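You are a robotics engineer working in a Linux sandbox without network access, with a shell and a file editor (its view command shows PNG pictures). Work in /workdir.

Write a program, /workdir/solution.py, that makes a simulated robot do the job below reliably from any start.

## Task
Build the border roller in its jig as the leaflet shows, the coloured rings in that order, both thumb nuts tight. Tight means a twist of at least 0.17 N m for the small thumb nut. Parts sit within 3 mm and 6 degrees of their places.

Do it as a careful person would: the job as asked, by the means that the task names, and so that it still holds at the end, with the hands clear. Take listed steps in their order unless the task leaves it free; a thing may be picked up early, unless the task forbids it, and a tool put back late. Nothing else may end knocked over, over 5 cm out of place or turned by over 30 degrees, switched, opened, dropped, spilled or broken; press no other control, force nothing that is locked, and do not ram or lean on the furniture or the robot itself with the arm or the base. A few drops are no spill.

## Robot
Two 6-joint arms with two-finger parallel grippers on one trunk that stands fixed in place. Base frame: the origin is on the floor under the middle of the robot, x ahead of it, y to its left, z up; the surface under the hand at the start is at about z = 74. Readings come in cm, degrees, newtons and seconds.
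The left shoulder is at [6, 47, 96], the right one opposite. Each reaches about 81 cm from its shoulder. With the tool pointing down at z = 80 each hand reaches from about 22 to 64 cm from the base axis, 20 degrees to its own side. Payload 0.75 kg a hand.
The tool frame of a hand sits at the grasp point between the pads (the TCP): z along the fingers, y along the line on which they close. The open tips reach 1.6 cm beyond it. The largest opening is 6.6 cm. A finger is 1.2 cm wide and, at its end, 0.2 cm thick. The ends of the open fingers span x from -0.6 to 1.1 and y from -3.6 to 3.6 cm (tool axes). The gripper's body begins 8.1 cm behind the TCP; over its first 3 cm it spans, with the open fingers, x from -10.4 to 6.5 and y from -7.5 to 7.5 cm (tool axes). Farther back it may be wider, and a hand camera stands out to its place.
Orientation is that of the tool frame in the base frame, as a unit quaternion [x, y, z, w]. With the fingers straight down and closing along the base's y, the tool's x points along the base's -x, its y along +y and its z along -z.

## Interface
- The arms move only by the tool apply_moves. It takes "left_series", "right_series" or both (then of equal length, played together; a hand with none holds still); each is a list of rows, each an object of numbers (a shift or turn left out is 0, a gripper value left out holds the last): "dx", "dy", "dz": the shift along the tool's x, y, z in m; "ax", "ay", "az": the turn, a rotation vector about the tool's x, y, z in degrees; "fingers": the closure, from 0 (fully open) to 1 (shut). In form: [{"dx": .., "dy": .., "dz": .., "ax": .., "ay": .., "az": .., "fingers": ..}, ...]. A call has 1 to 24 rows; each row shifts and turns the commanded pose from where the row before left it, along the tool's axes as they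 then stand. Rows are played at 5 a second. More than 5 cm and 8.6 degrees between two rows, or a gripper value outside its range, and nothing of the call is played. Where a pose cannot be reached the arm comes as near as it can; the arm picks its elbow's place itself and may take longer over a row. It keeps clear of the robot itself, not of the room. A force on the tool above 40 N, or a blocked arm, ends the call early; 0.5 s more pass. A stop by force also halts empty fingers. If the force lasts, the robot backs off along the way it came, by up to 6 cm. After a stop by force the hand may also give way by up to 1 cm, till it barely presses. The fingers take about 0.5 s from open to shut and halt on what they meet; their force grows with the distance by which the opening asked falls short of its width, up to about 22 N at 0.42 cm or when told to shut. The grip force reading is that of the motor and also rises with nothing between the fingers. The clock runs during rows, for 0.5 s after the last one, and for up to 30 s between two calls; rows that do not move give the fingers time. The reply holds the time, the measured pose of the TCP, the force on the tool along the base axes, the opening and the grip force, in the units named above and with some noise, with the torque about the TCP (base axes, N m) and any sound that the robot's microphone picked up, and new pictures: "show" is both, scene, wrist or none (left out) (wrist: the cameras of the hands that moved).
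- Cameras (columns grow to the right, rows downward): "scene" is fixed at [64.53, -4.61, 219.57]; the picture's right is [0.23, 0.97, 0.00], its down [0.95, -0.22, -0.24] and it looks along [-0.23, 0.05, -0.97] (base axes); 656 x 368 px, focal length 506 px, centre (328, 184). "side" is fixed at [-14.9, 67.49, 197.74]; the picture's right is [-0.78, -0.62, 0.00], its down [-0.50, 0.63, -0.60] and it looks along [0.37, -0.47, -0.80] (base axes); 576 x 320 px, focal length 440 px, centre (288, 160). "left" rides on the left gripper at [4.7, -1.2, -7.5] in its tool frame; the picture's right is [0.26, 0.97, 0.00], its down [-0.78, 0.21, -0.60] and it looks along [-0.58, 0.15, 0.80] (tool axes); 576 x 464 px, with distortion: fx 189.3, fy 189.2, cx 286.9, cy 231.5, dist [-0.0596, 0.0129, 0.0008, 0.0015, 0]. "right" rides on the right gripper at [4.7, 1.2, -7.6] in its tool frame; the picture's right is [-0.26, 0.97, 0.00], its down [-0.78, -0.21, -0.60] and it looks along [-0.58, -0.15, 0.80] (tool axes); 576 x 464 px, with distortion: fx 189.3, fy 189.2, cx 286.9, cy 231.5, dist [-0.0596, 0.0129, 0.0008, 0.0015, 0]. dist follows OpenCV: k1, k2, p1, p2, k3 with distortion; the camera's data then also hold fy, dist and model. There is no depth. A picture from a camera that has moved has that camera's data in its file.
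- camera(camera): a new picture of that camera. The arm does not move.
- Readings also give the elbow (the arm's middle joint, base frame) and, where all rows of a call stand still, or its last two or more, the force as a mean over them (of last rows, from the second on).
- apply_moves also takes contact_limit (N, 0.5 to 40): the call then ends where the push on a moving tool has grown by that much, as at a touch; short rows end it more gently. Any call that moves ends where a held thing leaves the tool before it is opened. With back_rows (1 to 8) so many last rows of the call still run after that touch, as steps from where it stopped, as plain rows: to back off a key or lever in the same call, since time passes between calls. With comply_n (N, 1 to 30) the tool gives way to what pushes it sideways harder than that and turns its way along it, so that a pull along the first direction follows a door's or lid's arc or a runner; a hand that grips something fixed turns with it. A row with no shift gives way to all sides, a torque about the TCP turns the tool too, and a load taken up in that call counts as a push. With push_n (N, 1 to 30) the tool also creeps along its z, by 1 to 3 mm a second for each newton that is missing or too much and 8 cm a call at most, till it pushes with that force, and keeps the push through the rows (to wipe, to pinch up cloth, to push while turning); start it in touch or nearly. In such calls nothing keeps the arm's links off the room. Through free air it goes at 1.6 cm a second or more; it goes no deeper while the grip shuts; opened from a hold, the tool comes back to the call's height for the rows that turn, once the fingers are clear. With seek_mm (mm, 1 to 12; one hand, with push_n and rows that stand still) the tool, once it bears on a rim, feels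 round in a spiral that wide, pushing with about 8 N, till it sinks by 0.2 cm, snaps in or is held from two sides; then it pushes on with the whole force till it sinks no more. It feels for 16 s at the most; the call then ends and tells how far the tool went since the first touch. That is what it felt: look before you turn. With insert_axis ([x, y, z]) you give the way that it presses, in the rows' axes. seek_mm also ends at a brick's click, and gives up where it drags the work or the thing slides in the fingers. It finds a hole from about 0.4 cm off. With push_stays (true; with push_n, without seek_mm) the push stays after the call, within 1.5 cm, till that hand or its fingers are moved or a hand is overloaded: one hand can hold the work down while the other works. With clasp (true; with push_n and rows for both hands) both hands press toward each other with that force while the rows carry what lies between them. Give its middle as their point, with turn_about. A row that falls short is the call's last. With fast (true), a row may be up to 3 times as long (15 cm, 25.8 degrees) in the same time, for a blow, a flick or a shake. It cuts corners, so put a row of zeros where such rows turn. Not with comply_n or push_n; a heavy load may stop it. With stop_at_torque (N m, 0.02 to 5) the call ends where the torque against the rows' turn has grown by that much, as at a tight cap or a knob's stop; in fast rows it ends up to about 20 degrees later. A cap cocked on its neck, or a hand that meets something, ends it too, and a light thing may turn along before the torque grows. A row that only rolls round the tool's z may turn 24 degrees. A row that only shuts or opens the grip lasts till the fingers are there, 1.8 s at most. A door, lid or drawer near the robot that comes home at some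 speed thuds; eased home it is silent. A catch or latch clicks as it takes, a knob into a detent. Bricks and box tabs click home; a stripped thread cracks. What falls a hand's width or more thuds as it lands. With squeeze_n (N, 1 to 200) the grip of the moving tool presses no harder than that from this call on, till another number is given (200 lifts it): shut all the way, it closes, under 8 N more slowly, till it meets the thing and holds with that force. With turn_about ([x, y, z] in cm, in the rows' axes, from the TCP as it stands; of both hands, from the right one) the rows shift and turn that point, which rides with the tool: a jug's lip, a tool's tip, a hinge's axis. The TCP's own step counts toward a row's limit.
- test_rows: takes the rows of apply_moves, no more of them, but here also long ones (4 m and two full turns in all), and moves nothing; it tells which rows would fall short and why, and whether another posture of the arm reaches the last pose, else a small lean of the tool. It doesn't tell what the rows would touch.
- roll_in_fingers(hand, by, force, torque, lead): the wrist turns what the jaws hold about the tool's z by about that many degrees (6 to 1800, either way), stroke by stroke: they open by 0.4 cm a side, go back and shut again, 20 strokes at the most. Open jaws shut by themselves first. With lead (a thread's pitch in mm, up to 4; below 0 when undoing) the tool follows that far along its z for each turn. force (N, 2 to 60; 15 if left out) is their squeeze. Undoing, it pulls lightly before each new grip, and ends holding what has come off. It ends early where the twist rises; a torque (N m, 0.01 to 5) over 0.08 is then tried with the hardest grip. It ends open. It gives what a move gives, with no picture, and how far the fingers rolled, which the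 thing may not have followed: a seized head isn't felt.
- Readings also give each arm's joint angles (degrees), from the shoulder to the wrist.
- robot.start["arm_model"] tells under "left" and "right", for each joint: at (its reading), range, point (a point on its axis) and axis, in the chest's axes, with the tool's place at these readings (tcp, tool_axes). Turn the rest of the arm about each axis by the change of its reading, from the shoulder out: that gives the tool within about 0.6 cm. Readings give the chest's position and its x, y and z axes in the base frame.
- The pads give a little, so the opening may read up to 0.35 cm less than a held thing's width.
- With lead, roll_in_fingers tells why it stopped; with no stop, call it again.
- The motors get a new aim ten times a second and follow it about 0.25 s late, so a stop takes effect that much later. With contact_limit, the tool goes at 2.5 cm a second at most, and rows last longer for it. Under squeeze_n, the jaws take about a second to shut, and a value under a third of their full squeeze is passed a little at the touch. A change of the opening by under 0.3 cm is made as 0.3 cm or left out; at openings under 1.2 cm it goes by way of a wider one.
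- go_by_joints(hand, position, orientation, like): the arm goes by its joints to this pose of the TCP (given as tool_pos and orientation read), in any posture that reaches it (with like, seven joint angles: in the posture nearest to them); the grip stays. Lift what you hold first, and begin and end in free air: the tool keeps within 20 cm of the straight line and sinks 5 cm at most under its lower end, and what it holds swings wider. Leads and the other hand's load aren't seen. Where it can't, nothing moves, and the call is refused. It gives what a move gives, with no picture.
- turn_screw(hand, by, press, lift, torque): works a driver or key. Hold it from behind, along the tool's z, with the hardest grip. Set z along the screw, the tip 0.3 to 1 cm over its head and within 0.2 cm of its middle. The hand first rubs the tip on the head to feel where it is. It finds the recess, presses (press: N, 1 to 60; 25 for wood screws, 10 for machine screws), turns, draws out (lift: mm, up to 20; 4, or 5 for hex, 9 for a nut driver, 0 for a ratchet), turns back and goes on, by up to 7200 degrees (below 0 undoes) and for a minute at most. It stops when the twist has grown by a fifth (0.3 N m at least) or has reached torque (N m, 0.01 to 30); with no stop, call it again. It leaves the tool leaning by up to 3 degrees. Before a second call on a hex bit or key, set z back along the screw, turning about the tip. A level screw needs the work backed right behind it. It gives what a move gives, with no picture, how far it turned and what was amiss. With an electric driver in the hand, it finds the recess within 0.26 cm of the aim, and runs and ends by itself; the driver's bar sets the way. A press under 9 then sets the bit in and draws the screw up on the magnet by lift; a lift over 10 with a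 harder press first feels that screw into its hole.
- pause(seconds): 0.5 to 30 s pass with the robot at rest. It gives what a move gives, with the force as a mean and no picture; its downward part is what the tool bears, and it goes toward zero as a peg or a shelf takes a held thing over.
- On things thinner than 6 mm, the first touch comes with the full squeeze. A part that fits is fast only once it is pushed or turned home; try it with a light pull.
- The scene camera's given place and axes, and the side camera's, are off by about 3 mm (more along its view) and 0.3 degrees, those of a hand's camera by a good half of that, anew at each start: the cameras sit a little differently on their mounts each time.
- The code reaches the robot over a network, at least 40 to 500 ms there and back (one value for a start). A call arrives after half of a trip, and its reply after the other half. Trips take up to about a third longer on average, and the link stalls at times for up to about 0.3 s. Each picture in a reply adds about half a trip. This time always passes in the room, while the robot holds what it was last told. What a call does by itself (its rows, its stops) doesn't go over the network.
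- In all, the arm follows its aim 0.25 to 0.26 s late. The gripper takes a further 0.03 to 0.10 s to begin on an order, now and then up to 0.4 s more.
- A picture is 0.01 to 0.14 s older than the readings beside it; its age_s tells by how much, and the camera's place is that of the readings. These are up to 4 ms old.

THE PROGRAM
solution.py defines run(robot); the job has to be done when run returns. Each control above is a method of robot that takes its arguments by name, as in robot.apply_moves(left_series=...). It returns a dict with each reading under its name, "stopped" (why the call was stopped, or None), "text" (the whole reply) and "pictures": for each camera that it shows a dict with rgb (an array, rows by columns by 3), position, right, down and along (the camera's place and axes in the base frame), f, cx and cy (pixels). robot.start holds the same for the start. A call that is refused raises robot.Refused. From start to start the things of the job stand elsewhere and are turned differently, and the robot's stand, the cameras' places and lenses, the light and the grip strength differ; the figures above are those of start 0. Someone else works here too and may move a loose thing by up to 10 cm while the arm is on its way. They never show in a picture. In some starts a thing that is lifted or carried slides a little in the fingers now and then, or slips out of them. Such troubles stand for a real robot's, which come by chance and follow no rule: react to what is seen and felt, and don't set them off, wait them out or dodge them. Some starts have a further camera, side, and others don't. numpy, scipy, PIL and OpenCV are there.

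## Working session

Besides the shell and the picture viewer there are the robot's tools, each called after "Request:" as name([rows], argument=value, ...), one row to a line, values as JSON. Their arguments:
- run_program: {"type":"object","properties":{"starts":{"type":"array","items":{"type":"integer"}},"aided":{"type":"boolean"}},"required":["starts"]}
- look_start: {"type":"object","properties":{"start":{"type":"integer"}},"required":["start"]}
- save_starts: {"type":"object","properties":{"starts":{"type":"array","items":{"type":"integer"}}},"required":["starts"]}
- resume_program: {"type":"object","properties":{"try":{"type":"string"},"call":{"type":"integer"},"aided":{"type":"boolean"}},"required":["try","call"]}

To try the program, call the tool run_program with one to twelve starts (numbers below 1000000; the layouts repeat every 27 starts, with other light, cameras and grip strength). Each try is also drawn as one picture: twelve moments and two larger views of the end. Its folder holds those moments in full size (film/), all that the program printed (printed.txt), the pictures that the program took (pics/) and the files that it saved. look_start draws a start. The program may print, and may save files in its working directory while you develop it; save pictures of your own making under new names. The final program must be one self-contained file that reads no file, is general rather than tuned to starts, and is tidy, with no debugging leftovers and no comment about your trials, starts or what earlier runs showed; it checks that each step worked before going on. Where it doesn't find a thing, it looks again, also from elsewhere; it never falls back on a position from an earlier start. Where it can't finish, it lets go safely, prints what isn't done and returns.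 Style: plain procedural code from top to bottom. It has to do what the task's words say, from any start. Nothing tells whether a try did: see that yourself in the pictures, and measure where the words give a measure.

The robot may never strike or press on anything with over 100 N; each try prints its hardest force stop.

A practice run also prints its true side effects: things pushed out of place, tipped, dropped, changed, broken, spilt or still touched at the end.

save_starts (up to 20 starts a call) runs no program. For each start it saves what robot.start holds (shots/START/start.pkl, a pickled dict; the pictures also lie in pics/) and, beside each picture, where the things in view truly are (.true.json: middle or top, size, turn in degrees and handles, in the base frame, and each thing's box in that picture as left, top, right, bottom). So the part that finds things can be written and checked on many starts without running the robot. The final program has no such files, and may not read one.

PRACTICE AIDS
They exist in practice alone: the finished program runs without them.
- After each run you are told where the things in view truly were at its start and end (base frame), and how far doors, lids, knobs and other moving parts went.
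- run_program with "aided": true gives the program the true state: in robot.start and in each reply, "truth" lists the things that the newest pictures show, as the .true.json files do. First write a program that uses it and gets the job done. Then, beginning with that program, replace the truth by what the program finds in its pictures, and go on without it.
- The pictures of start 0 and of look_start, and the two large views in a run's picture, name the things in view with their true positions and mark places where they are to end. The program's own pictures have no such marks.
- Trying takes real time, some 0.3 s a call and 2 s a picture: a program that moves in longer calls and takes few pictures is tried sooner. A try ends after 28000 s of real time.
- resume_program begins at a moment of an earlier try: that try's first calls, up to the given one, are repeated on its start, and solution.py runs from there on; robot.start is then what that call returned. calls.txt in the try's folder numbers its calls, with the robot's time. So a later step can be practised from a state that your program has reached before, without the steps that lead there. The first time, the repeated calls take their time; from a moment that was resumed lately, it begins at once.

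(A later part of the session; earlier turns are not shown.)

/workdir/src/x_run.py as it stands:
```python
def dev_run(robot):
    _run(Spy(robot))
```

```bash
cd /workdir; ls; wc -l src/*.py; cat build.sh
```

```text
__pycache__
build.sh
dev.py
dims.py
e1.py
e2.py
e3.py
e4.py
ed.py
errs.pkl
ev.py
kin0.py
loc0.pkl
mos.py
off.py
oh.py
ov.py
pics
pl.sh
runs
shots
solution.py
src
src_old1
start0
sv.py
t1.py
t10.py
t11.py
t12.py
t13.py
t14.py
t15.py
t16.py
t17.py
t18.py
t19.py
t2.py
t20.py
t21.py
t22.py
t23.py
t24.py
t25.py
t26.py
t27.py
t28.py
t29.py
t3.py
t30.py
t31.py
t32.py
t33.py
t34.py
t35.py
t36.py
t37.py
t38.py
t39.py
t4.py
t40.py
t41.py
t42.py
t43.py
t44.py
t45.py
t46.py
t5.py
t6.py
t7.py
t8.py
t9.py
tr.py
v
  133 src/a_kin.py
  162 src/b_edge.py
  268 src/c_see.py
  127 src/d_arm.py
  225 src/e_move.py
  108 src/f_survey.py
  180 src/g_work.py
  275 src/h_handle.py
  177 src/i_stack.py
   85 src/j_nuts.py
   87 src/k_main.py
   28 src/x_body.py
   44 src/x_exp.py
   14 src/x_hand.py
    2 src/x_run.py
   86 src/x_survey.py
   70 src/z_dev.py
 2071 total
#!/bin/sh
cd /workdir; cat src/[a-k]_*.py src/z_dev.py ${1:-src/x_run.py} > solution.py; python -m py_compile solution.py
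```

```bash
cd /workdir; cat src/a_kin.py src/b_edge.py
```

```text
from itertools import chain, takewhile

import numpy as np
import cv2
from scipy.spatial import ConvexHull
from scipy.spatial.transform import Rotation

EX, EY, EZ = np.eye(3)
SIDE = {'left': 1, 'right': -1}
UPPER_ARM = np.array([5.955, 0.0, 30.0])
FOREARM = 30.0
HAND = 19.99
JOINT_LOW = np.array([-170, -100, 24, -165, 8, -170.0])
JOINT_HIGH = np.array([170, 69.5, 165, 165, 122, 170.0])
S = {}


# ---------------------------------------------------------------- geometry

def rot(axis, degrees):
    return cv2.Rodrigues(np.asarray(axis, float) * np.radians(degrees))[0]


def rotvec(R):
    return np.degrees(Rotation.from_matrix(R).as_rotvec())


def pose(R=np.eye(3), p=(0, 0, 0)):
    T = np.eye(4)
    T[:3, :3], T[:3, 3] = R, p
    return T


def inv(T):
    return np.linalg.inv(T)


def squared(T):
    """The pose T with its axes made exactly square to each other."""
    u, _, vt = np.linalg.svd(T[:3, :3])
    return pose(u @ vt, T[:3, 3])


def apply(T, points):
    return np.asarray(points, float) @ T[:3, :3].T + T[:3, 3]


def shifted(T, by):
    return pose(T[:3, :3], T[:3, 3] + by)


def unit(v):
    return v / np.maximum(np.linalg.norm(v, axis=-1, keepdims=True), 1e-9)


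def wrap(angle, period=360.0):
    return (angle + period / 2) % period - period / 2


def leaning(heading, lean):
    """Tool orientation with level jaws whose fingers lean from straight down toward a heading."""
    return rot(EZ, heading) @ rot(EY, 180 - lean)


def heading_of(T):
    return np.degrees(np.arctan2(-T[0, 1], T[1, 1]))


def like_before(T, before, period):
    """The pose T turned about its own axis, as far as that changes nothing, to be nearest to an earlier one."""
    x = T[:3, :3].T @ before[:3, 0]
    turn = np.degrees(np.arctan2(x[1], x[0]))
    return T @ pose(rot(EZ, turn - wrap(turn, period) if period else turn))


def corners(x, y, z):
    return np.array([(a, b, c) for a in x for b in y for c in z], float)


def shoulder(hand):
    return np.array([6.0, 47.0 * SIDE[hand], 96.0])


def azimuth(hand, place):
    return np.degrees(np.arctan2(place[1] - shoulder(hand)[1], place[0] - shoulder(hand)[0]))


def links(hand, q):
    """Elbow, wrist and tool pose at the joint angles q."""
    s = SIDE[hand]
    R = rot(EZ, -s * q[0]) @ rot(EY, q[1])
    elbow = shoulder(hand) + R @ UPPER_ARM
    R = R @ rot(EY, q[2])
    wrist = elbow + FOREARM * R[:, 2]
    R = R @ rot(EZ, -s * q[3]) @ rot(EY, q[4]) @ rot(EZ, -s * q[5])
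    return elbow, wrist, pose(R, wrist + HAND * R[:, 2])


def fk(hand, q):
    return links(hand, q)[2]


def ik(hand, T):
    """Joint angles (elbow up) for a tool pose, or None beyond the arm's length."""
    s = SIDE[hand]
    w = T[:3, 3] - HAND * T[:3, 2] - shoulder(hand)
    upper = np.linalg.norm(UPPER_ARM)
    crank = np.degrees(np.arctan2(UPPER_ARM[0], UPPER_ARM[2]))
    c = (w @ w - upper ** 2 - FOREARM ** 2) / (2 * upper * FOREARM)
    if abs(c) > 1:
        return None
    bend = np.arccos(c)
    heading = np.degrees(np.arctan2(w[1], w[0]))
    q1 = np.degrees(np.arctan2(np.hypot(w[0], w[1]), w[2]) - np.arctan2(FOREARM * np.sin(bend), upper + FOREARM * c)) - crank
    q2 = np.degrees(bend) + crank
    M = (rot(EZ, heading) @ rot(EY, q1 + q2)).T @ T[:3, :3]
    q3, q4, q5 = np.degrees([np.arctan2(M[1, 2], M[0, 2]), np.arccos(np.clip(M[2, 2], -1, 1)), np.arctan2(M[2, 1], -M[2, 0])])
    return np.array([-s * heading, q1, q2, -s * q3, q4, -s * q5])


def read_joints(hand, reply):
    """Joint angles that fit all the readings of an arm, finer than the rounded angles alone."""
    q0 = np.delete(np.array(reply[hand + '_joint angles'], float), 2)
    R = Rotation.from_quat(reply[hand + '_orientation']).as_matrix()

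    def misfit(q):
        elbow, _, T = links(hand, q)
        return np.concatenate([(q - q0) / 0.035, (T[:3, 3] - reply[hand + '_tool_pos']) / 0.007,
                               (elbow - reply[hand + '_elbow']) / 0.012, rotvec(T[:3, :3] @ R.T) / 0.07])
    r = misfit(q0)
    J = np.stack([(misfit(q0 + 0.01 * e) - r) / 0.01 for e in np.eye(6)], 1)
    return q0 - np.linalg.lstsq(J, r, rcond=None)[0]


# ---------------------------------------------------------------- cameras

def camera_pose(picture):
    return squared(pose(np.stack([picture['right'], picture['down'], picture['along']], 1), picture['position']))


def to_pixels(view, c):
    """Pixels of points given in the camera's axes."""
    z = np.maximum(c[..., 2], 0.05)
    x, y = c[..., 0] / z, c[..., 1] / z
    k1, k2, p1, p2, k3 = view['dist']
    r = np.minimum(x * x + y * y, 9.0)
    g = 1 + r * (k1 + r * (k2 + r * k3))
    x, y = x * g + 2 * p1 * x * y + p2 * (r + 2 * x * x), y * g + p1 * (r + 2 * y * y) + 2 * p2 * x * y
    return np.stack([x * view['K'][0, 0] + view['K'][0, 2], y * view['K'][1, 1] + view['K'][1, 2]], -1)


def project(view, points):
    return to_pixels(view, apply(inv(view['T']), points))


def in_picture(view, c, margin=4):
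    uv = to_pixels(view, c)
    h, w = view['rgb'].shape[:2]
    inside = (uv[..., 0] > margin) & (uv[..., 0] < w - 1 - margin) & (uv[..., 1] > margin) & (uv[..., 1] < h - 1 - margin)
    return inside & (c[..., 2] > 1) & (np.hypot(c[..., 0], c[..., 1]) < 2.2 * c[..., 2])


def make_view(picture, T):
    K = np.array([[picture['f'], 0, picture['cx']], [0, picture.get('fy', picture['f']), picture['cy']], [0, 0, 1.0]])
    rgb = np.asarray(picture['rgb'])[..., :3]
    return {'rgb': rgb, 'img': cv2.GaussianBlur(rgb.astype(np.float32), (0, 0), 0.6), 'K': K, 'T': T,
            'dist': np.array(picture.get('dist', np.zeros(5)), float), 'fingers': []}


# ---------------------------------------------------------------- shapes and their edges

def box(x, y, z, hole=False):
    """An upright box from its ranges in x, y and z."""
    r = np.array([x, y, z], float)
    return {'round': False, 'hole': hole, 'centre': r.mean(1), 'half': (r[:, 1] - r[:, 0]) / 2}


def cylinder(radius, z, at=(0, 0), hole=False):
    return {'round': True, 'hole': hole, 'centre': np.array([at[0], at[1], (z[0] + z[1]) / 2]),
            'half': np.array([radius, radius, (z[1] - z[0]) / 2])}


def crossing(shape, start, way, grow):
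    """From where to where the lines start + t * way run inside a shape that is grown by a margin."""
    o, half = start - shape['centre'], shape['half'] + grow
    way = np.where(np.abs(way) < 1e-9, 1e-9, way)
    a, b = (-half - o) / way, (half - o) / way
    t0, t1 = np.minimum(a, b), np.maximum(a, b)
    if not shape['round']:
        return t0.max(1), t1.min(1)
    A, B = (way[:, :2] ** 2).sum(1), (o[:, :2] * way[:, :2]).sum(1)
    disc = B * B - A * ((o[:, :2] ** 2).sum(1) - half[0] ** 2)
    root = np.sqrt(np.maximum(disc, 0))
    return np.maximum((-B - root) / A, t0[:, 2]), np.where(disc > 0, np.minimum((-B + root) / A, t1[:, 2]), -1e9)


def blocked(shapes, points, eye, grow):
    """Which lines of sight from points to the eye a body hides; all in the body's axes."""
    way = eye - points
    holes = [crossing(s, points, way, 0.02) for s in shapes if s['hole']] if grow < 0 else []
    hidden = np.zeros(len(points), bool)
    for shape in shapes:
        if not shape['hole']:
            t0, t1 = crossing(shape, points, way, grow)
            t0, t1 = np.maximum(t0, 0), np.minimum(t1, 1)
            hit = t1 > t0
            for h0, h1 in holes:
                hit &= ~((h0 <= t0) & (h1 >= t1))
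            hidden |= hit
    return hidden


def behind_fingers(view, c):
    """Which points, given in the camera's axes, the fingers of its hand hide."""
    hidden = np.zeros(len(c), bool)
    for planes in view['fingers']:
        slope = c @ planes[:, :3].T
        t = -planes[:, 3] / np.where(np.abs(slope) < 1e-9, 1e-9, slope)
        hidden |= np.where(slope < 0, t, 0).max(1) < np.where(slope > 0, t, 1).min(1).clip(max=1)
    return hidden


def outline(shapes, eye, spacing):
    """Points and directions along all edges of a body as an eye would meet them."""
    points, ways = [], []

    def line(a, b):
        length = np.linalg.norm(b - a)
        end = min(0.3, 0.8 * spacing / length)
        t = np.linspace(end, 1 - end, int(np.clip(length / spacing, 1, 60)))
        points.append(a + t[:, None] * (b - a))
        ways.append(np.tile((b - a) / length, (len(t), 1)))
    for shape in shapes:
        c, h = shape['centre'], shape['half']
        if shape['round']:
            a = np.linspace(0, 2 * np.pi, int(np.clip(2 * np.pi * h[0] / spacing, 10, 90)), endpoint=False)
            for z in (-h[2], h[2]):
                points.append(c + np.c_[h[0] * np.cos(a), h[0] * np.sin(a), np.full(len(a), z)])
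                ways.append(np.c_[-np.sin(a), np.cos(a), 0 * a])
            d = (eye - c)[:2]
            if not shape['hole'] and np.linalg.norm(d) > 1.05 * h[0]:
                for a in np.arctan2(d[1], d[0]) + np.array([-1, 1]) * np.arccos(h[0] / np.linalg.norm(d)):
                    rim = c + h[0] * np.array([np.cos(a), np.sin(a), 0])
                    line(rim - h[2] * EZ, rim + h[2] * EZ)
        else:
            for k in range(3):
                for a, b in ((1, 1), (1, -1), (-1, 1), (-1, -1)):
                    middle = c + np.roll([0, a, b], k) * h
                    line(middle - h * np.eye(3)[k], middle + h * np.eye(3)[k])
    return np.concatenate(points), np.concatenate(ways)


def visible_edges(view, shapes, Z, others=(), pixels=3.0):
    """Edge points of a body at the pose Z in the camera's axes that the camera sees: points, pixels, normals."""
    eye = inv(Z)[:3, 3]
    nearest = min(np.linalg.norm(eye - s['centre']) for s in shapes)
    points, ways = outline(shapes, eye, pixels * nearest / view['K'][0, 0])
    c = apply(Z, points)
    seen = in_picture(view, c) & ~blocked(shapes, points, eye, -0.015) & ~behind_fingers(view, c)
    for other, at in others:
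        back = inv(at)
        seen &= ~blocked(other, apply(back, c), back[:3, 3], -0.015)
    points, ways, c = points[seen], ways[seen], c[seen]
    uv = to_pixels(view, c)
    along = unit(to_pixels(view, c + 0.01 * ways @ Z[:3, :3].T) - uv)
    return points, uv, along[:, ::-1] * [1, -1]


def contrast_profiles(view, uv, normals, reach):
    """Strength of the colour step across each edge point, at offsets of half a pixel."""
    offsets = np.arange(-reach - 1, reach + 1.01, 0.5)
    along = normals[:, ::-1] * [1, -1]
    colour = 0
    for t in (-1, 0, 1):
        at = (uv[:, None] + offsets[None, :, None] * normals[:, None] + t * along[:, None]).astype(np.float32)
        colour = colour + cv2.remap(view['img'], at[..., 0], at[..., 1], cv2.INTER_CUBIC, borderMode=cv2.BORDER_REPLICATE) / 3
    step = colour[:, 2:] - colour[:, :-2]
    grey = step.mean(-1, keepdims=True)
    return offsets[1:-1], np.linalg.norm(grey + 2 * (step - grey), axis=-1)


def find_edges(view, uv, normals, reach):
    """Offset of the likeliest edge along each normal, and how far it can be trusted."""
    offsets, strength = contrast_profiles(view, uv, normals, reach)
    peak = (strength[:, 1:-1] >= strength[:, :-2]) & (strength[:, 1:-1] > strength[:, 2:])
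    merit = np.sqrt(strength[:, 1:-1]) * np.exp(-0.5 * (offsets[1:-1] / (0.7 * reach)) ** 2) * peak
    i, k = np.argmax(merit, 1) + 1, np.arange(len(uv))
    a, b, c = strength[k, i - 1], strength[k, i], strength[k, i + 1]
    offset = offsets[i] + 0.5 * np.clip(0.5 * (a - c) / np.minimum(a - 2 * b + c, -1e-6), -1, 1)
    gap = uv[None] - uv[:, None]
    across = np.abs(np.einsum('ijk,ik->ij', gap, normals))
    beside = np.abs(np.einsum('ijk,ik->ij', gap, normals[:, ::-1] * [1, -1]))
    crowded = ((across > 0.7) & (across < 2.8) & (beside < 2.0) & (np.abs(normals @ normals.T) > 0.8)).any(1)
    return offset, peak.any(1) * b ** 2 / (b ** 2 + 25) * np.where(crowded, 0.08, 1.0)
```

```bash
cd /workdir; cat src/c_see.py
```

```text
# ---------------------------------------------------------------- the things of the job

def wheel(radius, height, tone, count):
    shapes = [cylinder(radius, (0, height)), box((-1.03, 1.03), (-1.03, 1.03), (0, height), hole=True)]
    return {'shapes': shapes, 'radius': radius, 'height': height, 'hole': 1.3, 'width': 2 * radius, 'period': 90, 'tone': tone, 'count': count}


def collar(radius, height, bore, tone):
    shapes = [cylinder(radius, (0, height)), cylinder(bore, (0, height), hole=True)]
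    return {'shapes': shapes, 'radius': radius, 'height': height, 'hole': bore, 'width': 2 * radius, 'period': 0, 'tone': tone, 'count': 2}


# A tone is the darkest and the brightest level, red over green, blue over green and the spread of these two,
# all as logarithms and measured against the wood of the board.
STEEL = (-0.7, 0.8, -0.12, 0.22, 0.10)
KINDS = {
    'bush': collar(1.1, 0.8, 0.525, (0.05, 1.5, -0.14, 0.23, 0.11)),
    'black ring': wheel(2.65, 0.8, (-2.2, -0.6, -0.12, 0.23, 0.12), 2),
    'red ring': wheel(2.6, 1.0, (-2.5, 0.0, 0.80, 0.10, 0.28), 2),
    'yellow ring': wheel(2.6, 1.0, (-0.9, 0.8, 0.04, -0.75, 0.22), 2),
    'green ring': wheel(2.6, 1.6, (-2.0, 0.2, -0.58, -0.25, 0.20), 1),
    'core': {'shapes': [cylinder(2.2, (0, 0.5)), box((-1, 1), (-1, 1), (0.5, 8.5)), cylinder(0.525, (0, 8.5), hole=True)],
             'radius': 2.2, 'height': 0.5, 'hole': 0.0, 'width': 2.0, 'period': 90, 'tone': STEEL, 'count': 1},
    'end disc': wheel(2.2, 0.8, STEEL, 1),
    'side plate': {'shapes': [box((-1.5, 1.5), (-3.8, 3.8), (0, 0.6))] + [cylinder(0.355, (0, 0.6), (0, y), hole=True) for y in (-2.37, 2.37)],
                   'radius': 1.7, 'height': 0.6, 'hole': 0.0, 'width': 3.0, 'period': 180, 'tone': (-1.8, 0.2, -0.55, 0.60, 0.17), 'count': 1},
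    'nut': dict(collar(1.18, 1.4, 0.31, (-1.2, 1.0, 0.06, -0.50, 0.18)),
                shapes=[cylinder(1.18, (0.4, 1.4)), cylinder(0.6, (0, 0.4)), cylinder(0.31, (0, 1.4), hole=True)]),
}
# The board and its jig, from the middle of the board's top; the frame, from the foot of its axle.
BOARD_HALF = np.array([16.0, 40.0])
BOARD_THICK = 0.9
BOARD = [box((-16, 16), (-40, 40), (-BOARD_THICK, 0))]
JIG = [box((-0.07, 1.96), (-3.6, 0.57), (0, 3.17)), box((5.04, 7.07), (-3.6, 0.57), (0, 3.17)),
       box((1.96, 5.04), (-3.6, -1.9), (0, 3.17)), box((1.32, 5.68), (5.78, 6.78), (0, 0.52))]
FRAME_IN_JIG = pose(p=(3.5, 4.2, 0.0))
PLATE_REST = 0.8
BASE = 0.58
SHOULDER = 10.8
THREAD_TOP = 13.1
STUD = (0, -4.75)
FRAME = [box((-1.49, 1.49), (-5.99, -3.52), (0, SHOULDER)), box((-1.49, 1.49), (-3.52, 1.5), (0, BASE)), cylinder(0.495, (BASE, SHOULDER)),
         cylinder(0.28, (SHOULDER, THREAD_TOP)), cylinder(0.28, (SHOULDER, THREAD_TOP), STUD)]
HANDLE = [box((-x, x), (-17, -6), (5.9 - z, 5.9 + z)) for x, z in ((1.15, 0.5), (0.5, 1.15))]


def resting(kind, xy, yaw, tipped=False):
    """Pose of a part that lies at a place: on the board, on the table, or tipped over the board's edge."""
    local = apply(inv(S['board']), [xy[0], xy[1], 0])[:2]
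    k = int(np.argmax(np.abs(local) - BOARD_HALF))
    beyond, radius = abs(local[k]) - BOARD_HALF[k], KINDS[kind]['radius']
    R, z = rot(EZ, yaw), S['board'][2, 3] - BOARD_THICK * (beyond > 0)
    if tipped:
        slope = min(BOARD_THICK / (radius + max(beyond, 0.15)), 0.8)
        R = rot(np.cross(EZ, S['board'][:3, k] * np.sign(local[k])), np.degrees(np.arcsin(slope))) @ R
        z = S['board'][2, 3] - BOARD_THICK + radius * slope
    return pose(R, (xy[0], xy[1], z))


def overhang(xy):
    return np.max(np.abs(apply(inv(S['board']), [xy[0], xy[1], 0])[:2]) - BOARD_HALF)


def fitted(kind=None):
    return [p for p in S['parts'] if p['state'] == 'fitted' and kind in (None, p['kind'])]


def loose(kind=None):
    return [p for p in S['parts'] if p['state'] == 'loose' and kind in (None, p['kind'])]


def bodies(but=None):
    """Shapes and poses of everything on the board that may hide or hinder."""
    return ([(JIG, S['jig']), (FRAME + HANDLE, S['frame'])]
            + [(KINDS[p['kind']]['shapes'], p['T']) for p in loose() + fitted() if p is not but])


# ---------------------------------------------------------------- fitting shapes to pictures

def nudged(T, step):
    return pose(rot(step[3:], 1) @ T[:3, :3], T[:3, 3] + step[:3])


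def between(A, B):
    return np.r_[B[:3, 3] - A[:3, 3], rotvec(B[:3, :3] @ A[:3, :3].T)]


def slopes(view, points, uv, normals, centre):
    """Pixels by which edge points move along their normals as their body shifts and turns about a centre."""
    slope = np.stack([((project(view, points + 0.01 * e) - uv) * normals).sum(1) / 0.01 for e in np.eye(3)], 1)
    return np.c_[slope, np.radians(np.cross(points - centre, slope))]


def edges_of(view, shapes, T, others):
    back = inv(view['T'])
    near = [(s, back @ at) for s, at in others if s is not shapes]
    points, uv, normals = visible_edges(view, shapes, back @ T, near)
    return apply(T, points), uv, normals


def edge_misfits(view, shapes, T, others, reach):
    points, uv, normals = edges_of(view, shapes, T, others)
    if len(uv) < 4:
        return np.zeros((0, 6)), np.zeros(0), np.zeros(0)
    return (slopes(view, points, uv, normals, T[:3, 3]),) + find_edges(view, uv, normals, reach)


def robust_step(J, offset, weight, gone, spread, reach):
    """The step that best closes the offsets, with outliers played down and a pull back to the first guess."""
    step = np.zeros(J.shape[1])
    for scale in (1.0, 0.6, 0.4, 0.25, 0.25, 0.25):
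        w = 2 * weight / (1 + ((offset - J @ step) / (scale * reach)) ** 2)
        step = np.linalg.solve(J.T * w @ J + np.diag(1 / spread ** 2), J.T @ (w * offset) - gone / spread ** 2)
    return step


def fit(views, shapes, T, spread, others=(), reaches=(4, 3, 2, 2), guess=None):
    """Pose of a body fitted to its edges, and the share of those edges that were found."""
    guess, match = T if guess is None else guess, 0.0
    for reach in reaches:
        J, offset, weight = map(np.concatenate, zip(*[edge_misfits(view, shapes, T, others, reach) for view in views]))
        step = robust_step(J, offset, weight, between(guess, T), np.array(spread, float), reach)
        T = nudged(T, step)
        match = (weight * np.exp(-0.5 * ((offset - J @ step) / 0.6) ** 2)).sum() / (len(weight) + 8)
    return T, match


def shift_scores(view, shapes, T, steps, others):
    """How many of a body's edge points each of many small steps lays on edges of a picture, and out of how many."""
    points, uv, normals = edges_of(view, shapes, T, others)
    if not len(uv):
        return np.zeros(len(steps)), 0
    moves = steps @ slopes(view, points, uv, normals, T[:3, 3]).T
    offsets, strength = contrast_profiles(view, uv, normals, int(np.clip(np.abs(moves).max(), 4, 25)) + 1)
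    merit = strength / (strength + 12)
    merit = merit - merit.mean(1, keepdims=True)
    at = np.clip(np.rint((moves - offsets[0]) * 2).astype(int), 0, len(offsets) - 1)
    return merit[np.arange(len(uv)), at].sum(1), len(uv)


def best_shift(views, shapes, starts, steps, others=()):
    """The pose, out of some starts and many small steps from each, that lays a body best on the pictures' edges."""
    best = (-1.0, None)
    for T in starts:
        total, count = map(sum, zip(*[shift_scores(view, shapes, T, steps, others) for view in views]))
        best = max(best, (total.max() / (count + 8), nudged(T, steps[np.argmax(total)])), key=lambda b: b[0])
    return best[1]


def shifts(reach, step, heights=(0,)):
    span = np.arange(-reach, reach + step / 2, step)
    return np.array([(x, y, z, 0, 0, 0) for x in span for y in span for z in heights], float)


def fit_loose(views, kind, xy, others, reach=0.6):
    """Pose of a loose part that lies near a place, however it is turned, and how well it matches."""
    info, beyond, fits = KINDS[kind], overhang(xy), []
    for tipped in [False] + [True] * bool(-0.6 < beyond < info['radius']):
        starts = [resting(kind, xy, yaw, tipped) for yaw in np.arange(0, max(info['period'], 1), 10)]
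        heights = (0, PLATE_REST) if kind == 'side plate' else (0, BOARD_THICK * np.sign(beyond)) if abs(beyond) < 0.6 and not tipped else (0,)
        T = best_shift(views, info['shapes'], starts, shifts(reach, 0.1, heights), others)
        tilt = 4.0 if tipped else 0.3
        fits.append(fit(views, info['shapes'], T, (0.5, 0.5, 0.15, tilt, tilt, 10), others, (3, 2, 2)))
    return max(fits, key=lambda f: f[1])


# ---------------------------------------------------------------- finding things by their colour

def sample(view, points):
    """Logarithms of the colours at points, and which of the points the camera sees past its fingers."""
    c = apply(inv(view['T']), points.reshape(-1, 3))
    seen = in_picture(view, c, 1)
    seen[seen] = ~behind_fingers(view, c[seen])
    uv = to_pixels(view, c).reshape(points.shape[:2] + (2,)).astype(np.float32)
    return np.log(cv2.remap(view['img'], uv[..., 0], uv[..., 1], cv2.INTER_LINEAR) + 3), seen.reshape(points.shape[:2])


def lattice(T, half, step):
    x, y = np.meshgrid(np.arange(-half[0], half[0] + 1e-6, step), np.arange(-half[1], half[1] + 1e-6, step), indexing='ij')
    return apply(T, np.stack([x, y, 0 * x], -1))


def wood_colour(view):
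    colour, seen = sample(view, lattice(S['board'], BOARD_HALF - 2, 1.0))
    colour = colour[seen] if seen.any() else colour.reshape(-1, 3)
    return np.median(colour[colour[:, 0] >= np.percentile(colour[:, 0], 40)], 0)


def likeness(colour, tone):
    dark, bright, red, blue, spread = tone
    level = colour[..., 1]
    hue = ((colour[..., 0] - level - red) ** 2 + (colour[..., 2] - level - blue) ** 2) / spread ** 2
    return np.exp(-0.5 * (hue + ((level - np.clip(level, dark, bright)) / 0.15) ** 2))


def find_board(view, table):
    """Pose of the board: the rectangle of its size that is warmest in colour against its surroundings."""
    step, band = 0.4, 4
    inner = np.ones(np.rint(2 * BOARD_HALF / step).astype(int), np.float32)
    inner[band:-band, band:-band] = 0
    pattern = np.pad(inner, band, constant_values=-inner.sum() / (2 * band * (sum(inner.shape) + 2 * band)))
    best = (0, None)
    for yaw in np.arange(-30, 30.1, 0.5):
        points = lattice(pose(rot(EZ, yaw), (46, 0, table + BOARD_THICK)), (40, 70), step)
        colour, seen = sample(view, points)
        warmth = seen * np.clip((np.exp(colour[..., 0]) - np.exp(colour[..., 2])) / 45, 0, 1)
        score = cv2.matchTemplate(warmth.astype(np.float32), pattern, cv2.TM_CCORR) / inner.sum()
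        i, j = np.unravel_index(np.argmax(score), score.shape)
        if score[i, j] > best[0]:
            best = (score[i, j], pose(rot(EZ, yaw), (points[i, j] + points[i + len(pattern) - 1, j + pattern.shape[1] - 1]) / 2))
    return best[1] if best[0] > 0.25 else None


def colour_spots(views, kind):
    """Places, best first, where the pictures show a patch of a part's colour and size."""
    info, step = KINDS[kind], 0.25
    points = lattice(S['board'], BOARD_HALF + 13, step)
    off_board = (np.abs(apply(inv(S['board']), points)[..., :2]) > BOARD_HALF + 0.5).any(-1)
    points[..., 2] += 0.8 * info['height'] + PLATE_REST * (kind == 'side plate') - BOARD_THICK * off_board
    r = np.linalg.norm(lattice(np.eye(4), (5.5, 5.5), step), axis=-1)
    gap = 4.0 if kind == 'side plate' else info['radius'] + 0.45
    inside = ((r > info['hole']) & (r < info['radius'] - 0.1)).astype(np.float32)
    around = ((r > gap) & (r < gap + 0.9)).astype(np.float32)
    total, count = 0, 1e-3
    for view in views:
        colour, seen = sample(view, points)
        eye = view['T'][:3, 3]
        stack = [cylinder(2.7, (0, max(p['seat'][2, 3] for p in fitted()) + 1))] if fitted('core') else []
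        seen[seen] = ~blocked(FRAME + HANDLE + stack, apply(inv(S['frame']), points[seen]), apply(inv(S['frame']), eye), 0.25)
        like, seen = (likeness(colour - wood_colour(view), info['tone']) * seen).astype(np.float32), seen.astype(np.float32)
        means = [cv2.filter2D(like, -1, k) / (cv2.filter2D(seen, -1, k) + 1) for k in (inside, around)]
        ray = eye - points
        sharpness = np.minimum(view['K'][0, 0] * ray[..., 2] / (ray ** 2).sum(-1) / 5, 1.5) * unit(ray)[..., 2]
        weight = sharpness ** 2 * np.clip(cv2.filter2D(seen, -1, inside / inside.sum()) * 2 - 1, 0, 1)
        total, count = total + weight * (means[0] - means[1]), count + weight
    score, spots = total / (count + 0.05), []
    score[(np.abs(apply(inv(S['frame']), points)[..., :2] - (0, -2.2)) < (2.5, 5)).all(-1)] = 0
    while len(spots) < 7 and score.max() > 0.1:
        at = points.reshape(-1, 3)[np.argmax(score)]
        spots.append((at[:2], score.max()))
        score[np.linalg.norm(points - at, axis=-1) < gap + 1] = 0
    return spots


def find_parts(views, kind, others):
    """Poses of the likely parts of a kind with their merit, best first, judged by colour and by edges."""
    found = []
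    for xy, colour in colour_spots(views, kind):
        at = np.r_[xy, S['board'][2, 3]]
        close = [v for v in views if sample(v, at[None, None])[1][0, 0]]
        close = sorted(close, key=lambda v: np.linalg.norm(v['T'][:3, 3] - at) / v['K'][0, 0])[:3]
        if close:
            T, match = fit_loose(close, kind, xy, others, 1.5 if kind in ('core', 'side plate') else 0.6)
            found.append((T, np.sqrt(colour) * match))
    return sorted(found, key=lambda f: -f[1])


def colour_match(view, kind, T, others):
    """How well the top of a part at a pose shows the part's colour."""
    info = KINDS[kind]
    points = lattice(pose(p=info['height'] * EZ), (3, 3), 0.12).reshape(-1, 3)
    r = np.linalg.norm(points[:, :2], axis=1)
    points = apply(T, points[(r > info['hole'] + 0.2) & (r < info['radius'] - 0.15)])
    colour, seen = sample(view, points[None])
    for shapes, at in others:
        seen &= ~blocked(shapes, apply(inv(at), points), apply(inv(at), view['T'][:3, 3]), 0.05)
    return (likeness(colour - wood_colour(view), info['tone']) * seen).sum() / (seen.sum() + 1)
```

```bash
cd /workdir; cat src/d_arm.py src/e_move.py
```

```text
# ---------------------------------------------------------------- the arms' errors

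# Joint offsets (6), bending of shoulder, elbow and wrist (3), shift and turn of the arm's stand (6) and of its camera (6).
ERROR_SPREAD = np.array([2.5] * 6 + [0.3] * 3 + [1.0, 1.0, 0.6, 0.4, 0.4, 0.6] + [0.15] * 3 + [0.25] * 3)
FINGER = np.array([(x, y, z) for x, z, thick in [(-0.3, 1.75, 0.4), (1.0, 1.75, 0.4), (3.2, -5.2, 2.5), (3.2, -8, 2.5), (-1.3, -8, 2.5), (-1.3, -5.8, 2.5)]
                   for y in (-0.1, thick)])
# The rail of the fingers, the camera, the motor, the wrist, and the box on the hand's back.
HAND_BODY = [ConvexHull(corners(*ranges)) for ranges in [
    ((-2.3, 2.3), (-7.6, 7.6), (-10.6, -7.9)), ((2.3, 6.7), (-2.6, 2.6), (-10, -7.5)), ((-4, 3.2), (-2.2, 2.2), (-14, -9)),
    ((-3.8, 3.8), (-3.8, 3.8), (-23, -13.5)), ((-12.6, -4), (-3.6, 3.6), (-15.2, -10.2))]]
HAND_CORNERS = np.concatenate([piece.points for piece in HAND_BODY])
TRUNK_EDGE = np.array([10.0, 81.3])


def levers(hand, q):
    """How far elbow, wrist and tool stand out from the shoulder."""
    elbow, wrist, T = links(hand, q)
    out = unit((wrist - shoulder(hand)) * [1, 1, 0])
    return (np.array([elbow, wrist, T[:3, 3]]) - shoulder(hand)) @ out


def bending(hand, q, errors):
    elbow, wrist, tool = levers(hand, q)
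    return errors[:6] + np.array([0, errors[6] * (wrist - 45), errors[7] * (wrist - elbow - 25), 0, errors[8] * (tool - wrist), 0]) / 10


def stand(hand, errors):
    R = rot(errors[12:15], 1)
    return pose(R, shoulder(hand) + errors[9:12] - R @ shoulder(hand))


def tool_pose(hand, q=None, errors=None):
    """Where the tool truly is at the joint readings q."""
    q = S[hand]['q'] if q is None else q
    errors = S[hand]['errors'] if errors is None else errors
    return stand(hand, errors) @ fk(hand, q + bending(hand, q, errors))


def trunk_room(hand, q):
    """How much farther a hand keeps from the trunk's upper front edge than the robot insists on."""
    beyond = apply(fk(hand, q), HAND_CORNERS)[:, [0, 2]] - TRUNK_EDGE
    return np.linalg.norm(np.maximum(beyond, 0), axis=1).min() - 8.0


def joints_for(hand, T):
    """Joint readings at which the tool truly has a pose, or None out of reach."""
    errors = S[hand]['errors']
    true = ik(hand, inv(stand(hand, errors)) @ T)
    if true is None:
        return None
    q = true - bending(hand, true - errors[:6], errors)
    q = true - bending(hand, q, errors)
    return q if np.all(q > JOINT_LOW) and np.all(np.maximum(q, true) < JOINT_HIGH) and trunk_room(hand, q) > 0 else None


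def eye_pose(view, errors):
    return tool_pose(view['hand'], view['q'], errors) @ nudged(view['mount'], errors[15:])


def hand_view(hand, reply):
    picture, q = reply['pictures'][hand], read_joints(hand, reply)
    view = make_view(picture, None)
    view.update(hand=hand, q=q, mount=inv(fk(hand, q)) @ camera_pose(picture), width=reply[hand + '_width'])
    view['T'] = eye_pose(view, S[hand]['errors'])
    back = inv(view['T']) @ tool_pose(hand, q)
    view['fingers'] = [ConvexHull(apply(back, (FINGER + [0, view['width'] / 2, 0]) * [1, s, 1])).equations for s in (1, -1)]
    return view


def rim_misfits(view, reach):
    """Offsets of the board's outline, found from afar as the step from wood to something else."""
    corners = BOARD_HALF * [[1, 1], [-1, 1], [-1, -1], [1, -1], [1, 1]]
    flat = np.concatenate([np.linspace(a, b, int(np.linalg.norm(b - a)))[1:-1] for a, b in zip(corners, corners[1:])])
    outward = np.c_[np.sign(flat) * (np.abs(flat) >= BOARD_HALF), np.zeros(len(flat))]
    points = apply(S['board'], np.c_[flat, np.zeros(len(flat))])
    seen = sample(view, points[None])[1][0] & (np.linalg.norm(points - view['T'][:3, 3], axis=1) < 60)
    if seen.sum() < 4:
        return np.zeros((0, 6)), np.zeros(0), np.zeros(0)
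    points, outward = points[seen], outward[seen] @ S['board'][:3, :3].T
    uv = project(view, points)
    normals = unit(project(view, points + 0.01 * np.cross(EZ, outward)) - uv)[:, ::-1] * [1, -1]
    normals *= np.sign(((project(view, points + 0.01 * outward) - uv) * normals).sum(1))[:, None]
    offsets = np.arange(-reach - 5, reach + 6)
    at = (uv[:, None] + offsets[None, :, None] * normals[:, None]).astype(np.float32)
    colour = np.log(cv2.remap(view['img'], at[..., 0], at[..., 1], cv2.INTER_LINEAR) + 3) - wood_colour(view)
    wood = likeness(colour, (-1.2, 0.5, 0, 0, 0.12))
    other = (1 - wood) * (colour[..., 1] > -1.3)
    step = np.stack([wood[:, k - 5:k].mean(1) * other[:, k + 1:k + 6].mean(1) for k in range(5, len(offsets) - 5)], 1)
    return slopes(view, points, uv, normals, S['board'][:3, 3]), offsets[5 + np.argmax(step, 1)], step.max(1) ** 2


def calibrate(hand, views, things, reaches):
    """Fits the arm's errors, and the poses of things (shapes, pose, spread), to its camera's pictures."""
    count = len(ERROR_SPREAD)
    poses = [T for _, T, _ in things]
    spread = np.concatenate([ERROR_SPREAD] + [s for _, _, s in things] + [[0.05] * 3 + [0.12] * 3] * len(views))
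    slack = np.zeros((len(views), 6))
    match = 0.0
    for reach in reaches:
        errors, rows = S[hand]['errors'], []
        for k, view in enumerate(views):
            eye = eye_pose(view, errors)
            view['T'] = nudged(eye, slack[k])
            lever = np.stack([between(eye, eye_pose(view, errors + 0.01 * e)) / 0.01 for e in np.eye(count)], 1)
            others = [(shapes, T) for (shapes, _, _), T in zip(things, poses)] + [(HANDLE, S['frame'])]
            seen = [(None, S['board'], rim_misfits(view, reach))] if not things else [
                (i, T, edge_misfits(view, things[i][0], T, others, reach)) for i, T in enumerate(poses)
                if np.linalg.norm(T[:3, 3] - eye[:3, 3]) < 45 or things[i][0] is BOARD]
            for i, T, (J, offset, weight) in seen:
                by_eye = -np.c_[J[:, :3], J[:, 3:] + np.radians(np.cross(T[:3, 3] - eye[:3, 3], J[:, :3]))]
                row = np.zeros((len(J), len(spread)))
                row[:, :count] = by_eye @ lever
                row[:, count + 6 * (len(things) + k):][:, :6] = by_eye
                if i is not None:
                    row[:, count + 6 * i:][:, :6] = J
                rows.append((row, offset, weight))
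        J, offset, weight = map(np.concatenate, zip(*rows))
        gone = np.concatenate([errors] + [between(first, T) for (_, first, _), T in zip(things, poses)] + list(slack))
        step = robust_step(J, offset, weight / max(1, reach / 3) ** 2, gone, spread, reach)
        S[hand]['errors'] = errors + step[:count]
        poses = [nudged(T, s) for T, s in zip(poses, step[count:].reshape(-1, 6))]
        slack += step[count:].reshape(-1, 6)[len(things):]
        match = (weight * (np.abs(offset - J @ step) < 0.4 * reach)).sum() / (weight.sum() + 10)
    for k, view in enumerate(views):
        view['T'] = nudged(eye_pose(view, S[hand]['errors']), slack[k])
    return poses, match

# ---------------------------------------------------------------- moving

FULL_OPENING = 6.59


class Trouble(Exception):
    """A step did not go as planned."""


def lag(hand, q, way):
    """How far the joints come to rest off their aims, by sag and friction, after moving each way."""
    load = levers(hand, q) @ [1.05, 1.16, 0.34] / 30
    sag = np.array([0, 0.5 + 0.22 * load, 0.4, 0, 0.12, 0])
    play = np.array([0.06, 0.27 * load, 0.33, 0.15, 0.18, 0.15])
    return sag - way * play + S[hand]['learnt'][0] + way * S[hand]['learnt'][1]


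def note(reply):
    for hand in SIDE:
        if hand + '_joint angles' in reply:
            S[hand].update(q=read_joints(hand, reply), width=reply[hand + '_width'], twist=reply[hand + '_wrist_torque'][2])
    return reply


def take_aim(hand):
    """Sets the arm's commanded pose to where it rests, which makes that pose known and ends any push."""
    arm = S[hand]
    arm.update(aim=arm['q'] - lag(hand, arm['q'], 0), way=np.zeros(6))
    T = fk(hand, arm['aim'])
    try:
        note(S['robot'].go_by_joints(hand=hand, position=T[:3, 3].tolist(), orientation=Rotation.from_matrix(T[:3, :3]).as_quat().tolist(),
                                     like=np.insert(arm['aim'], 2, 0).tolist()))
    except S['robot'].Refused:
        arm['aim'] = arm['q']


def holds(hand, kind):
    return -0.55 < S[hand]['width'] - KINDS[kind]['width'] < 0.35


def rows_between(hand, start, end):
    """Rows that take the commanded pose from one joint aim to another, each short enough to be played."""
    step = inv(fk(hand, start)) @ fk(hand, end)
    shift, turn = step[:3, 3], rotvec(step[:3, :3])
    if np.linalg.norm(shift) > 4.8 or np.linalg.norm(turn) > 8.3 or np.abs(end - start).max() > 25:
        return rows_between(hand, start, (start + end) / 2) + rows_between(hand, (start + end) / 2, end)
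    return [dict(zip(('dx', 'dy', 'dz', 'ax', 'ay', 'az'), np.r_[shift / 100, turn].round(8).tolist()))]


def send(hand, aims, opening=None, show=False, **options):
    """Plays joint aims, one to a row; the fingers get their new opening with the first."""
    arm = S[hand]
    rows = [row for start, end in zip([arm['aim']] + aims, aims) for row in rows_between(hand, start, end)]
    arm['aim'] = aims[-1]
    if opening is not None:
        rows[0]['fingers'] = float(np.clip(1 - opening / FULL_OPENING, 0, 1))
        arm['shut'] = opening == 0
    while rows:
        batch, rows = rows[:24], rows[24:]
        pictures = {'show': 'wrist'} if show and not rows else {}
        try:
            reply = note(S['robot'].apply_moves(**{hand + '_series': batch}, **pictures, **options))
            fault = 'it fell short' if 'out of reach' in reply['text'] else not options and reply['stopped']
        except S['robot'].Refused as refusal:
            fault = refusal
        if fault or options:
            take_aim(hand)
        if arm['part'] and not holds(hand, arm['part']['kind']):
            raise Trouble('the %s has slipped in the %s hand' % (arm['part']['kind'], hand))
        if fault:
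            raise Trouble('the %s arm did not get there: %s' % (hand, fault))
    return reply


def aims_for(hand, path):
    """Aims that take the joints through the readings of a path, with their sag and friction allowed for."""
    arm = S[hand]
    aim, at, way, aims = arm['aim'], arm['q'], arm['way'], []
    for k, q in enumerate(path):
        ahead = path[min(k + 2, len(path) - 1)]
        going = np.where(np.abs(ahead - at) > [0.04, 0.05, 0.05, 0.15, 0.15, 0.15], np.sign(ahead - at), 0)
        turned = np.where(going != 0, going, way)
        if k == 0 and np.any(turned[:3] != way[:3]):
            aims.append(np.where(turned != way, aim + 0.8 * (at - lag(hand, at, turned) - aim), aim))
        aim, at, way = np.where(going != 0, q - lag(hand, q, turned), aim), np.where(going != 0, q, at), turned
        aims.append(aim)
    arm['way'] = way
    return aims


def follow(hand, path, opening=None, show=False):
    """Takes the joints along a path and learns from where they came to rest."""
    arm = S[hand]
    if any(q is None for q in path):
        raise Trouble('a pose is beyond the reach of the %s arm' % hand)
    moved, aims = np.abs(np.array(path) - arm['q']).max(0) > 0.25, aims_for(hand, path)
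    reply = send(hand, aims + aims[-1:] * (2 if show else 0), opening, show)
    if not arm['touching']:
        miss = np.clip(arm['q'] - arm['aim'] - lag(hand, arm['q'], arm['way']), -1, 1) * moved
        arm['learnt'] += np.array([0.2 * miss, 0.12 * miss * arm['way']])
    return hand_view(hand, reply) if show else None


def eased(count):
    """Shares of a way, row by row, that start and end gently."""
    t = np.arange(1, count + 1) / count
    return 0.35 * t + 0.65 * t * t * (3 - 2 * t)


def line(hand, A, B, pace):
    """Joint readings along the straight line between two tool poses, None where it leaves the reach."""
    step = between(A, B)
    count = int(max(np.linalg.norm(step[:3]) / pace, np.linalg.norm(step[3:]) / 5)) + 1
    return [joints_for(hand, nudged(A, step * share)) for share in eased(count)]


def arc(hand, a, b):
    """Joint readings along the even swing of all joints from a to b."""
    length = np.linalg.norm(fk(hand, a)[:3, 3] - fk(hand, b)[:3, 3])
    return [a + (b - a) * share for share in eased(int(max(length / 2.8, np.abs(b - a).max() / 6)) + 1)]


def glide(hand, T, pace=1.2, show=False):
    return follow(hand, line(hand, tool_pose(hand), T, pace), show=show)


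def lift(hand, height, pace=1.2, show=False):
    """Raises the tool by a height, or as far as the arm reaches."""
    path = line(hand, tool_pose(hand), shifted(tool_pose(hand), height * EZ), pace)
    return follow(hand, list(takewhile(lambda q: q is not None, path)) or [S[hand]['q']], show=show)


def trim(hand, shift, share=1.0):
    """Shifts the tool by a little with the three big joints, whose steps are the finest."""
    q, p = S[hand]['q'], tool_pose(hand)[:3, 3]
    J = np.stack([(tool_pose(hand, q + 0.01 * e)[:3, 3] - p) / 0.01 for e in np.eye(6)[:3]], 1)
    return q + share * np.r_[np.linalg.solve(J.T @ J + 0.003 * np.eye(3), J.T @ shift), 0, 0, 0]


def settle(hand, T, within, tries=4):
    """Corrects the tool's pose by the readings till it is within a distance of T."""
    for _ in range(tries):
        miss = between(tool_pose(hand), T)
        if np.linalg.norm(miss[3:]) > 1.2:
            glide(hand, T)
        elif np.linalg.norm(miss[:3]) > within:
            follow(hand, [trim(hand, miss[:3], 0.8)])
        else:
            break


def look(hand):
    return hand_view(hand, send(hand, [S[hand]['aim']], show=True))


def set_fingers(hand, opening):
    send(hand, [S[hand]['aim']] * 2, opening)


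# ---------------------------------------------------------------- keeping clear

def hand_pieces(opening):
    """The fingers and the body of a hand as convex hulls in the tool's axes."""
    profile = [(-0.2, 1.6, 0.3), (0.8, 1.6, 0.3), (3.2, -4.4, 2.3), (2.4, -8, 2.3), (-2.4, -8, 2.3), (-3, -4.4, 2.3)]
    finger = np.array([(x, opening / 2 + y, z) for x, z, thick in profile for y in (0, thick)])
    return [ConvexHull(finger), ConvexHull(finger * [1, -1, 1])] + HAND_BODY


def load_piece(part, grip):
    """The hull of a held part in the tool's axes."""
    return ConvexHull(apply(grip, outline(KINDS[part['kind']]['shapes'], np.zeros(3), 1.5)[0]))


def obstacles(but=None):
    """Points on everything that stands on the board, on its rim, and on the leaflet and the tub behind it."""
    wall = [(20.5 + 0.27 * z * (y > -36), y, z) for y in np.arange(-60, 45, 2.0) for z in np.arange(2, 30 if y > -36 else 13, 2.0)]
    top = lattice(pose(p=-0.55 * EZ), BOARD_HALF, 0.5)
    things = [apply(T, outline(shapes, np.array([-30.0, 0, 0]), 0.6)[0]) for shapes, T in bodies(but)]
    return np.concatenate(things + [apply(S['board'], np.r_[wall, top[0], top[-1], top[:, 0], top[:, -1]])])


def clearance(pieces, T, points):
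    """About how far the pieces of a hand at the pose T keep from some points."""
    local = apply(inv(T), points[np.linalg.norm(points - T[:3, 3], axis=1) < 22])
    if not len(local):
        return 9.0
    return min((local @ p.equations[:, :3].T + p.equations[:, 3]).max(1).min() for p in pieces)


def height_over_board(pieces, T):
    """How far the lowest corner of some pieces keeps above the board or the table."""
    points = apply(inv(S['board']) @ T, np.concatenate([p.points for p in pieces]))
    return (points[:, 2] + BOARD_THICK * (np.abs(points[:, :2]) > BOARD_HALF + 0.1).any(1)).min()


def travel(hand, T, opening=None, show=False):
    """Goes to a pose in free air by the lowest way that keeps clear of everything."""
    arm = S[hand]
    pieces = hand_pieces(max(arm['width'], opening or 0)) + ([load_piece(arm['part'], arm['grip'])] if arm['part'] else [])
    points, here = obstacles(), tool_pose(hand)

    def room(pose_):
        return min(clearance(pieces, pose_, points), height_over_board(pieces, pose_) + 0.5)
    best = (-9, None)
    near = np.linalg.norm((T - here)[:2, 3]) < 5
    for level in S['board'][2, 3] + np.array([0] * int(near) + [8] * (not loose('core')) + [13, 16, 19, 21, 24, 27]):
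        for back in (0, 5):
            tops = [shifted(P, max(level - P[2, 3], 0) * EZ + back * (level > P[2, 3]) * unit((shoulder(hand) - P[:3, 3]) * [1, 1, 0])) for P in (here, T)]
            up, down = line(hand, here, tops[0], 2.2), line(hand, tops[1], T, 2.0)
            over = joints_for(hand, tops[1])
            if any(q is None for q in up + down + [over]):
                continue
            across = arc(hand, up[-1], over)
            ends = [min(room(P), 2.0) for P in (here, T)]
            spare = min([min(room(tool_pose(hand, q)) - 2.0, trunk_room(hand, q)) for q in across[1:-1]]
                        + [room(tool_pose(hand, q)) - end + 0.3 for path, end in zip((up, down), ends) for q in path])
            if spare > best[0]:
                best = (spare, up * (len(up) > 1) + across + down * (len(down) > 1))
            break
        if best[0] >= 0:
            break
    if best[0] < -1.2:
        raise Trouble('no clear way for the %s arm' % hand)
    return follow(hand, best[1], opening, show)
```

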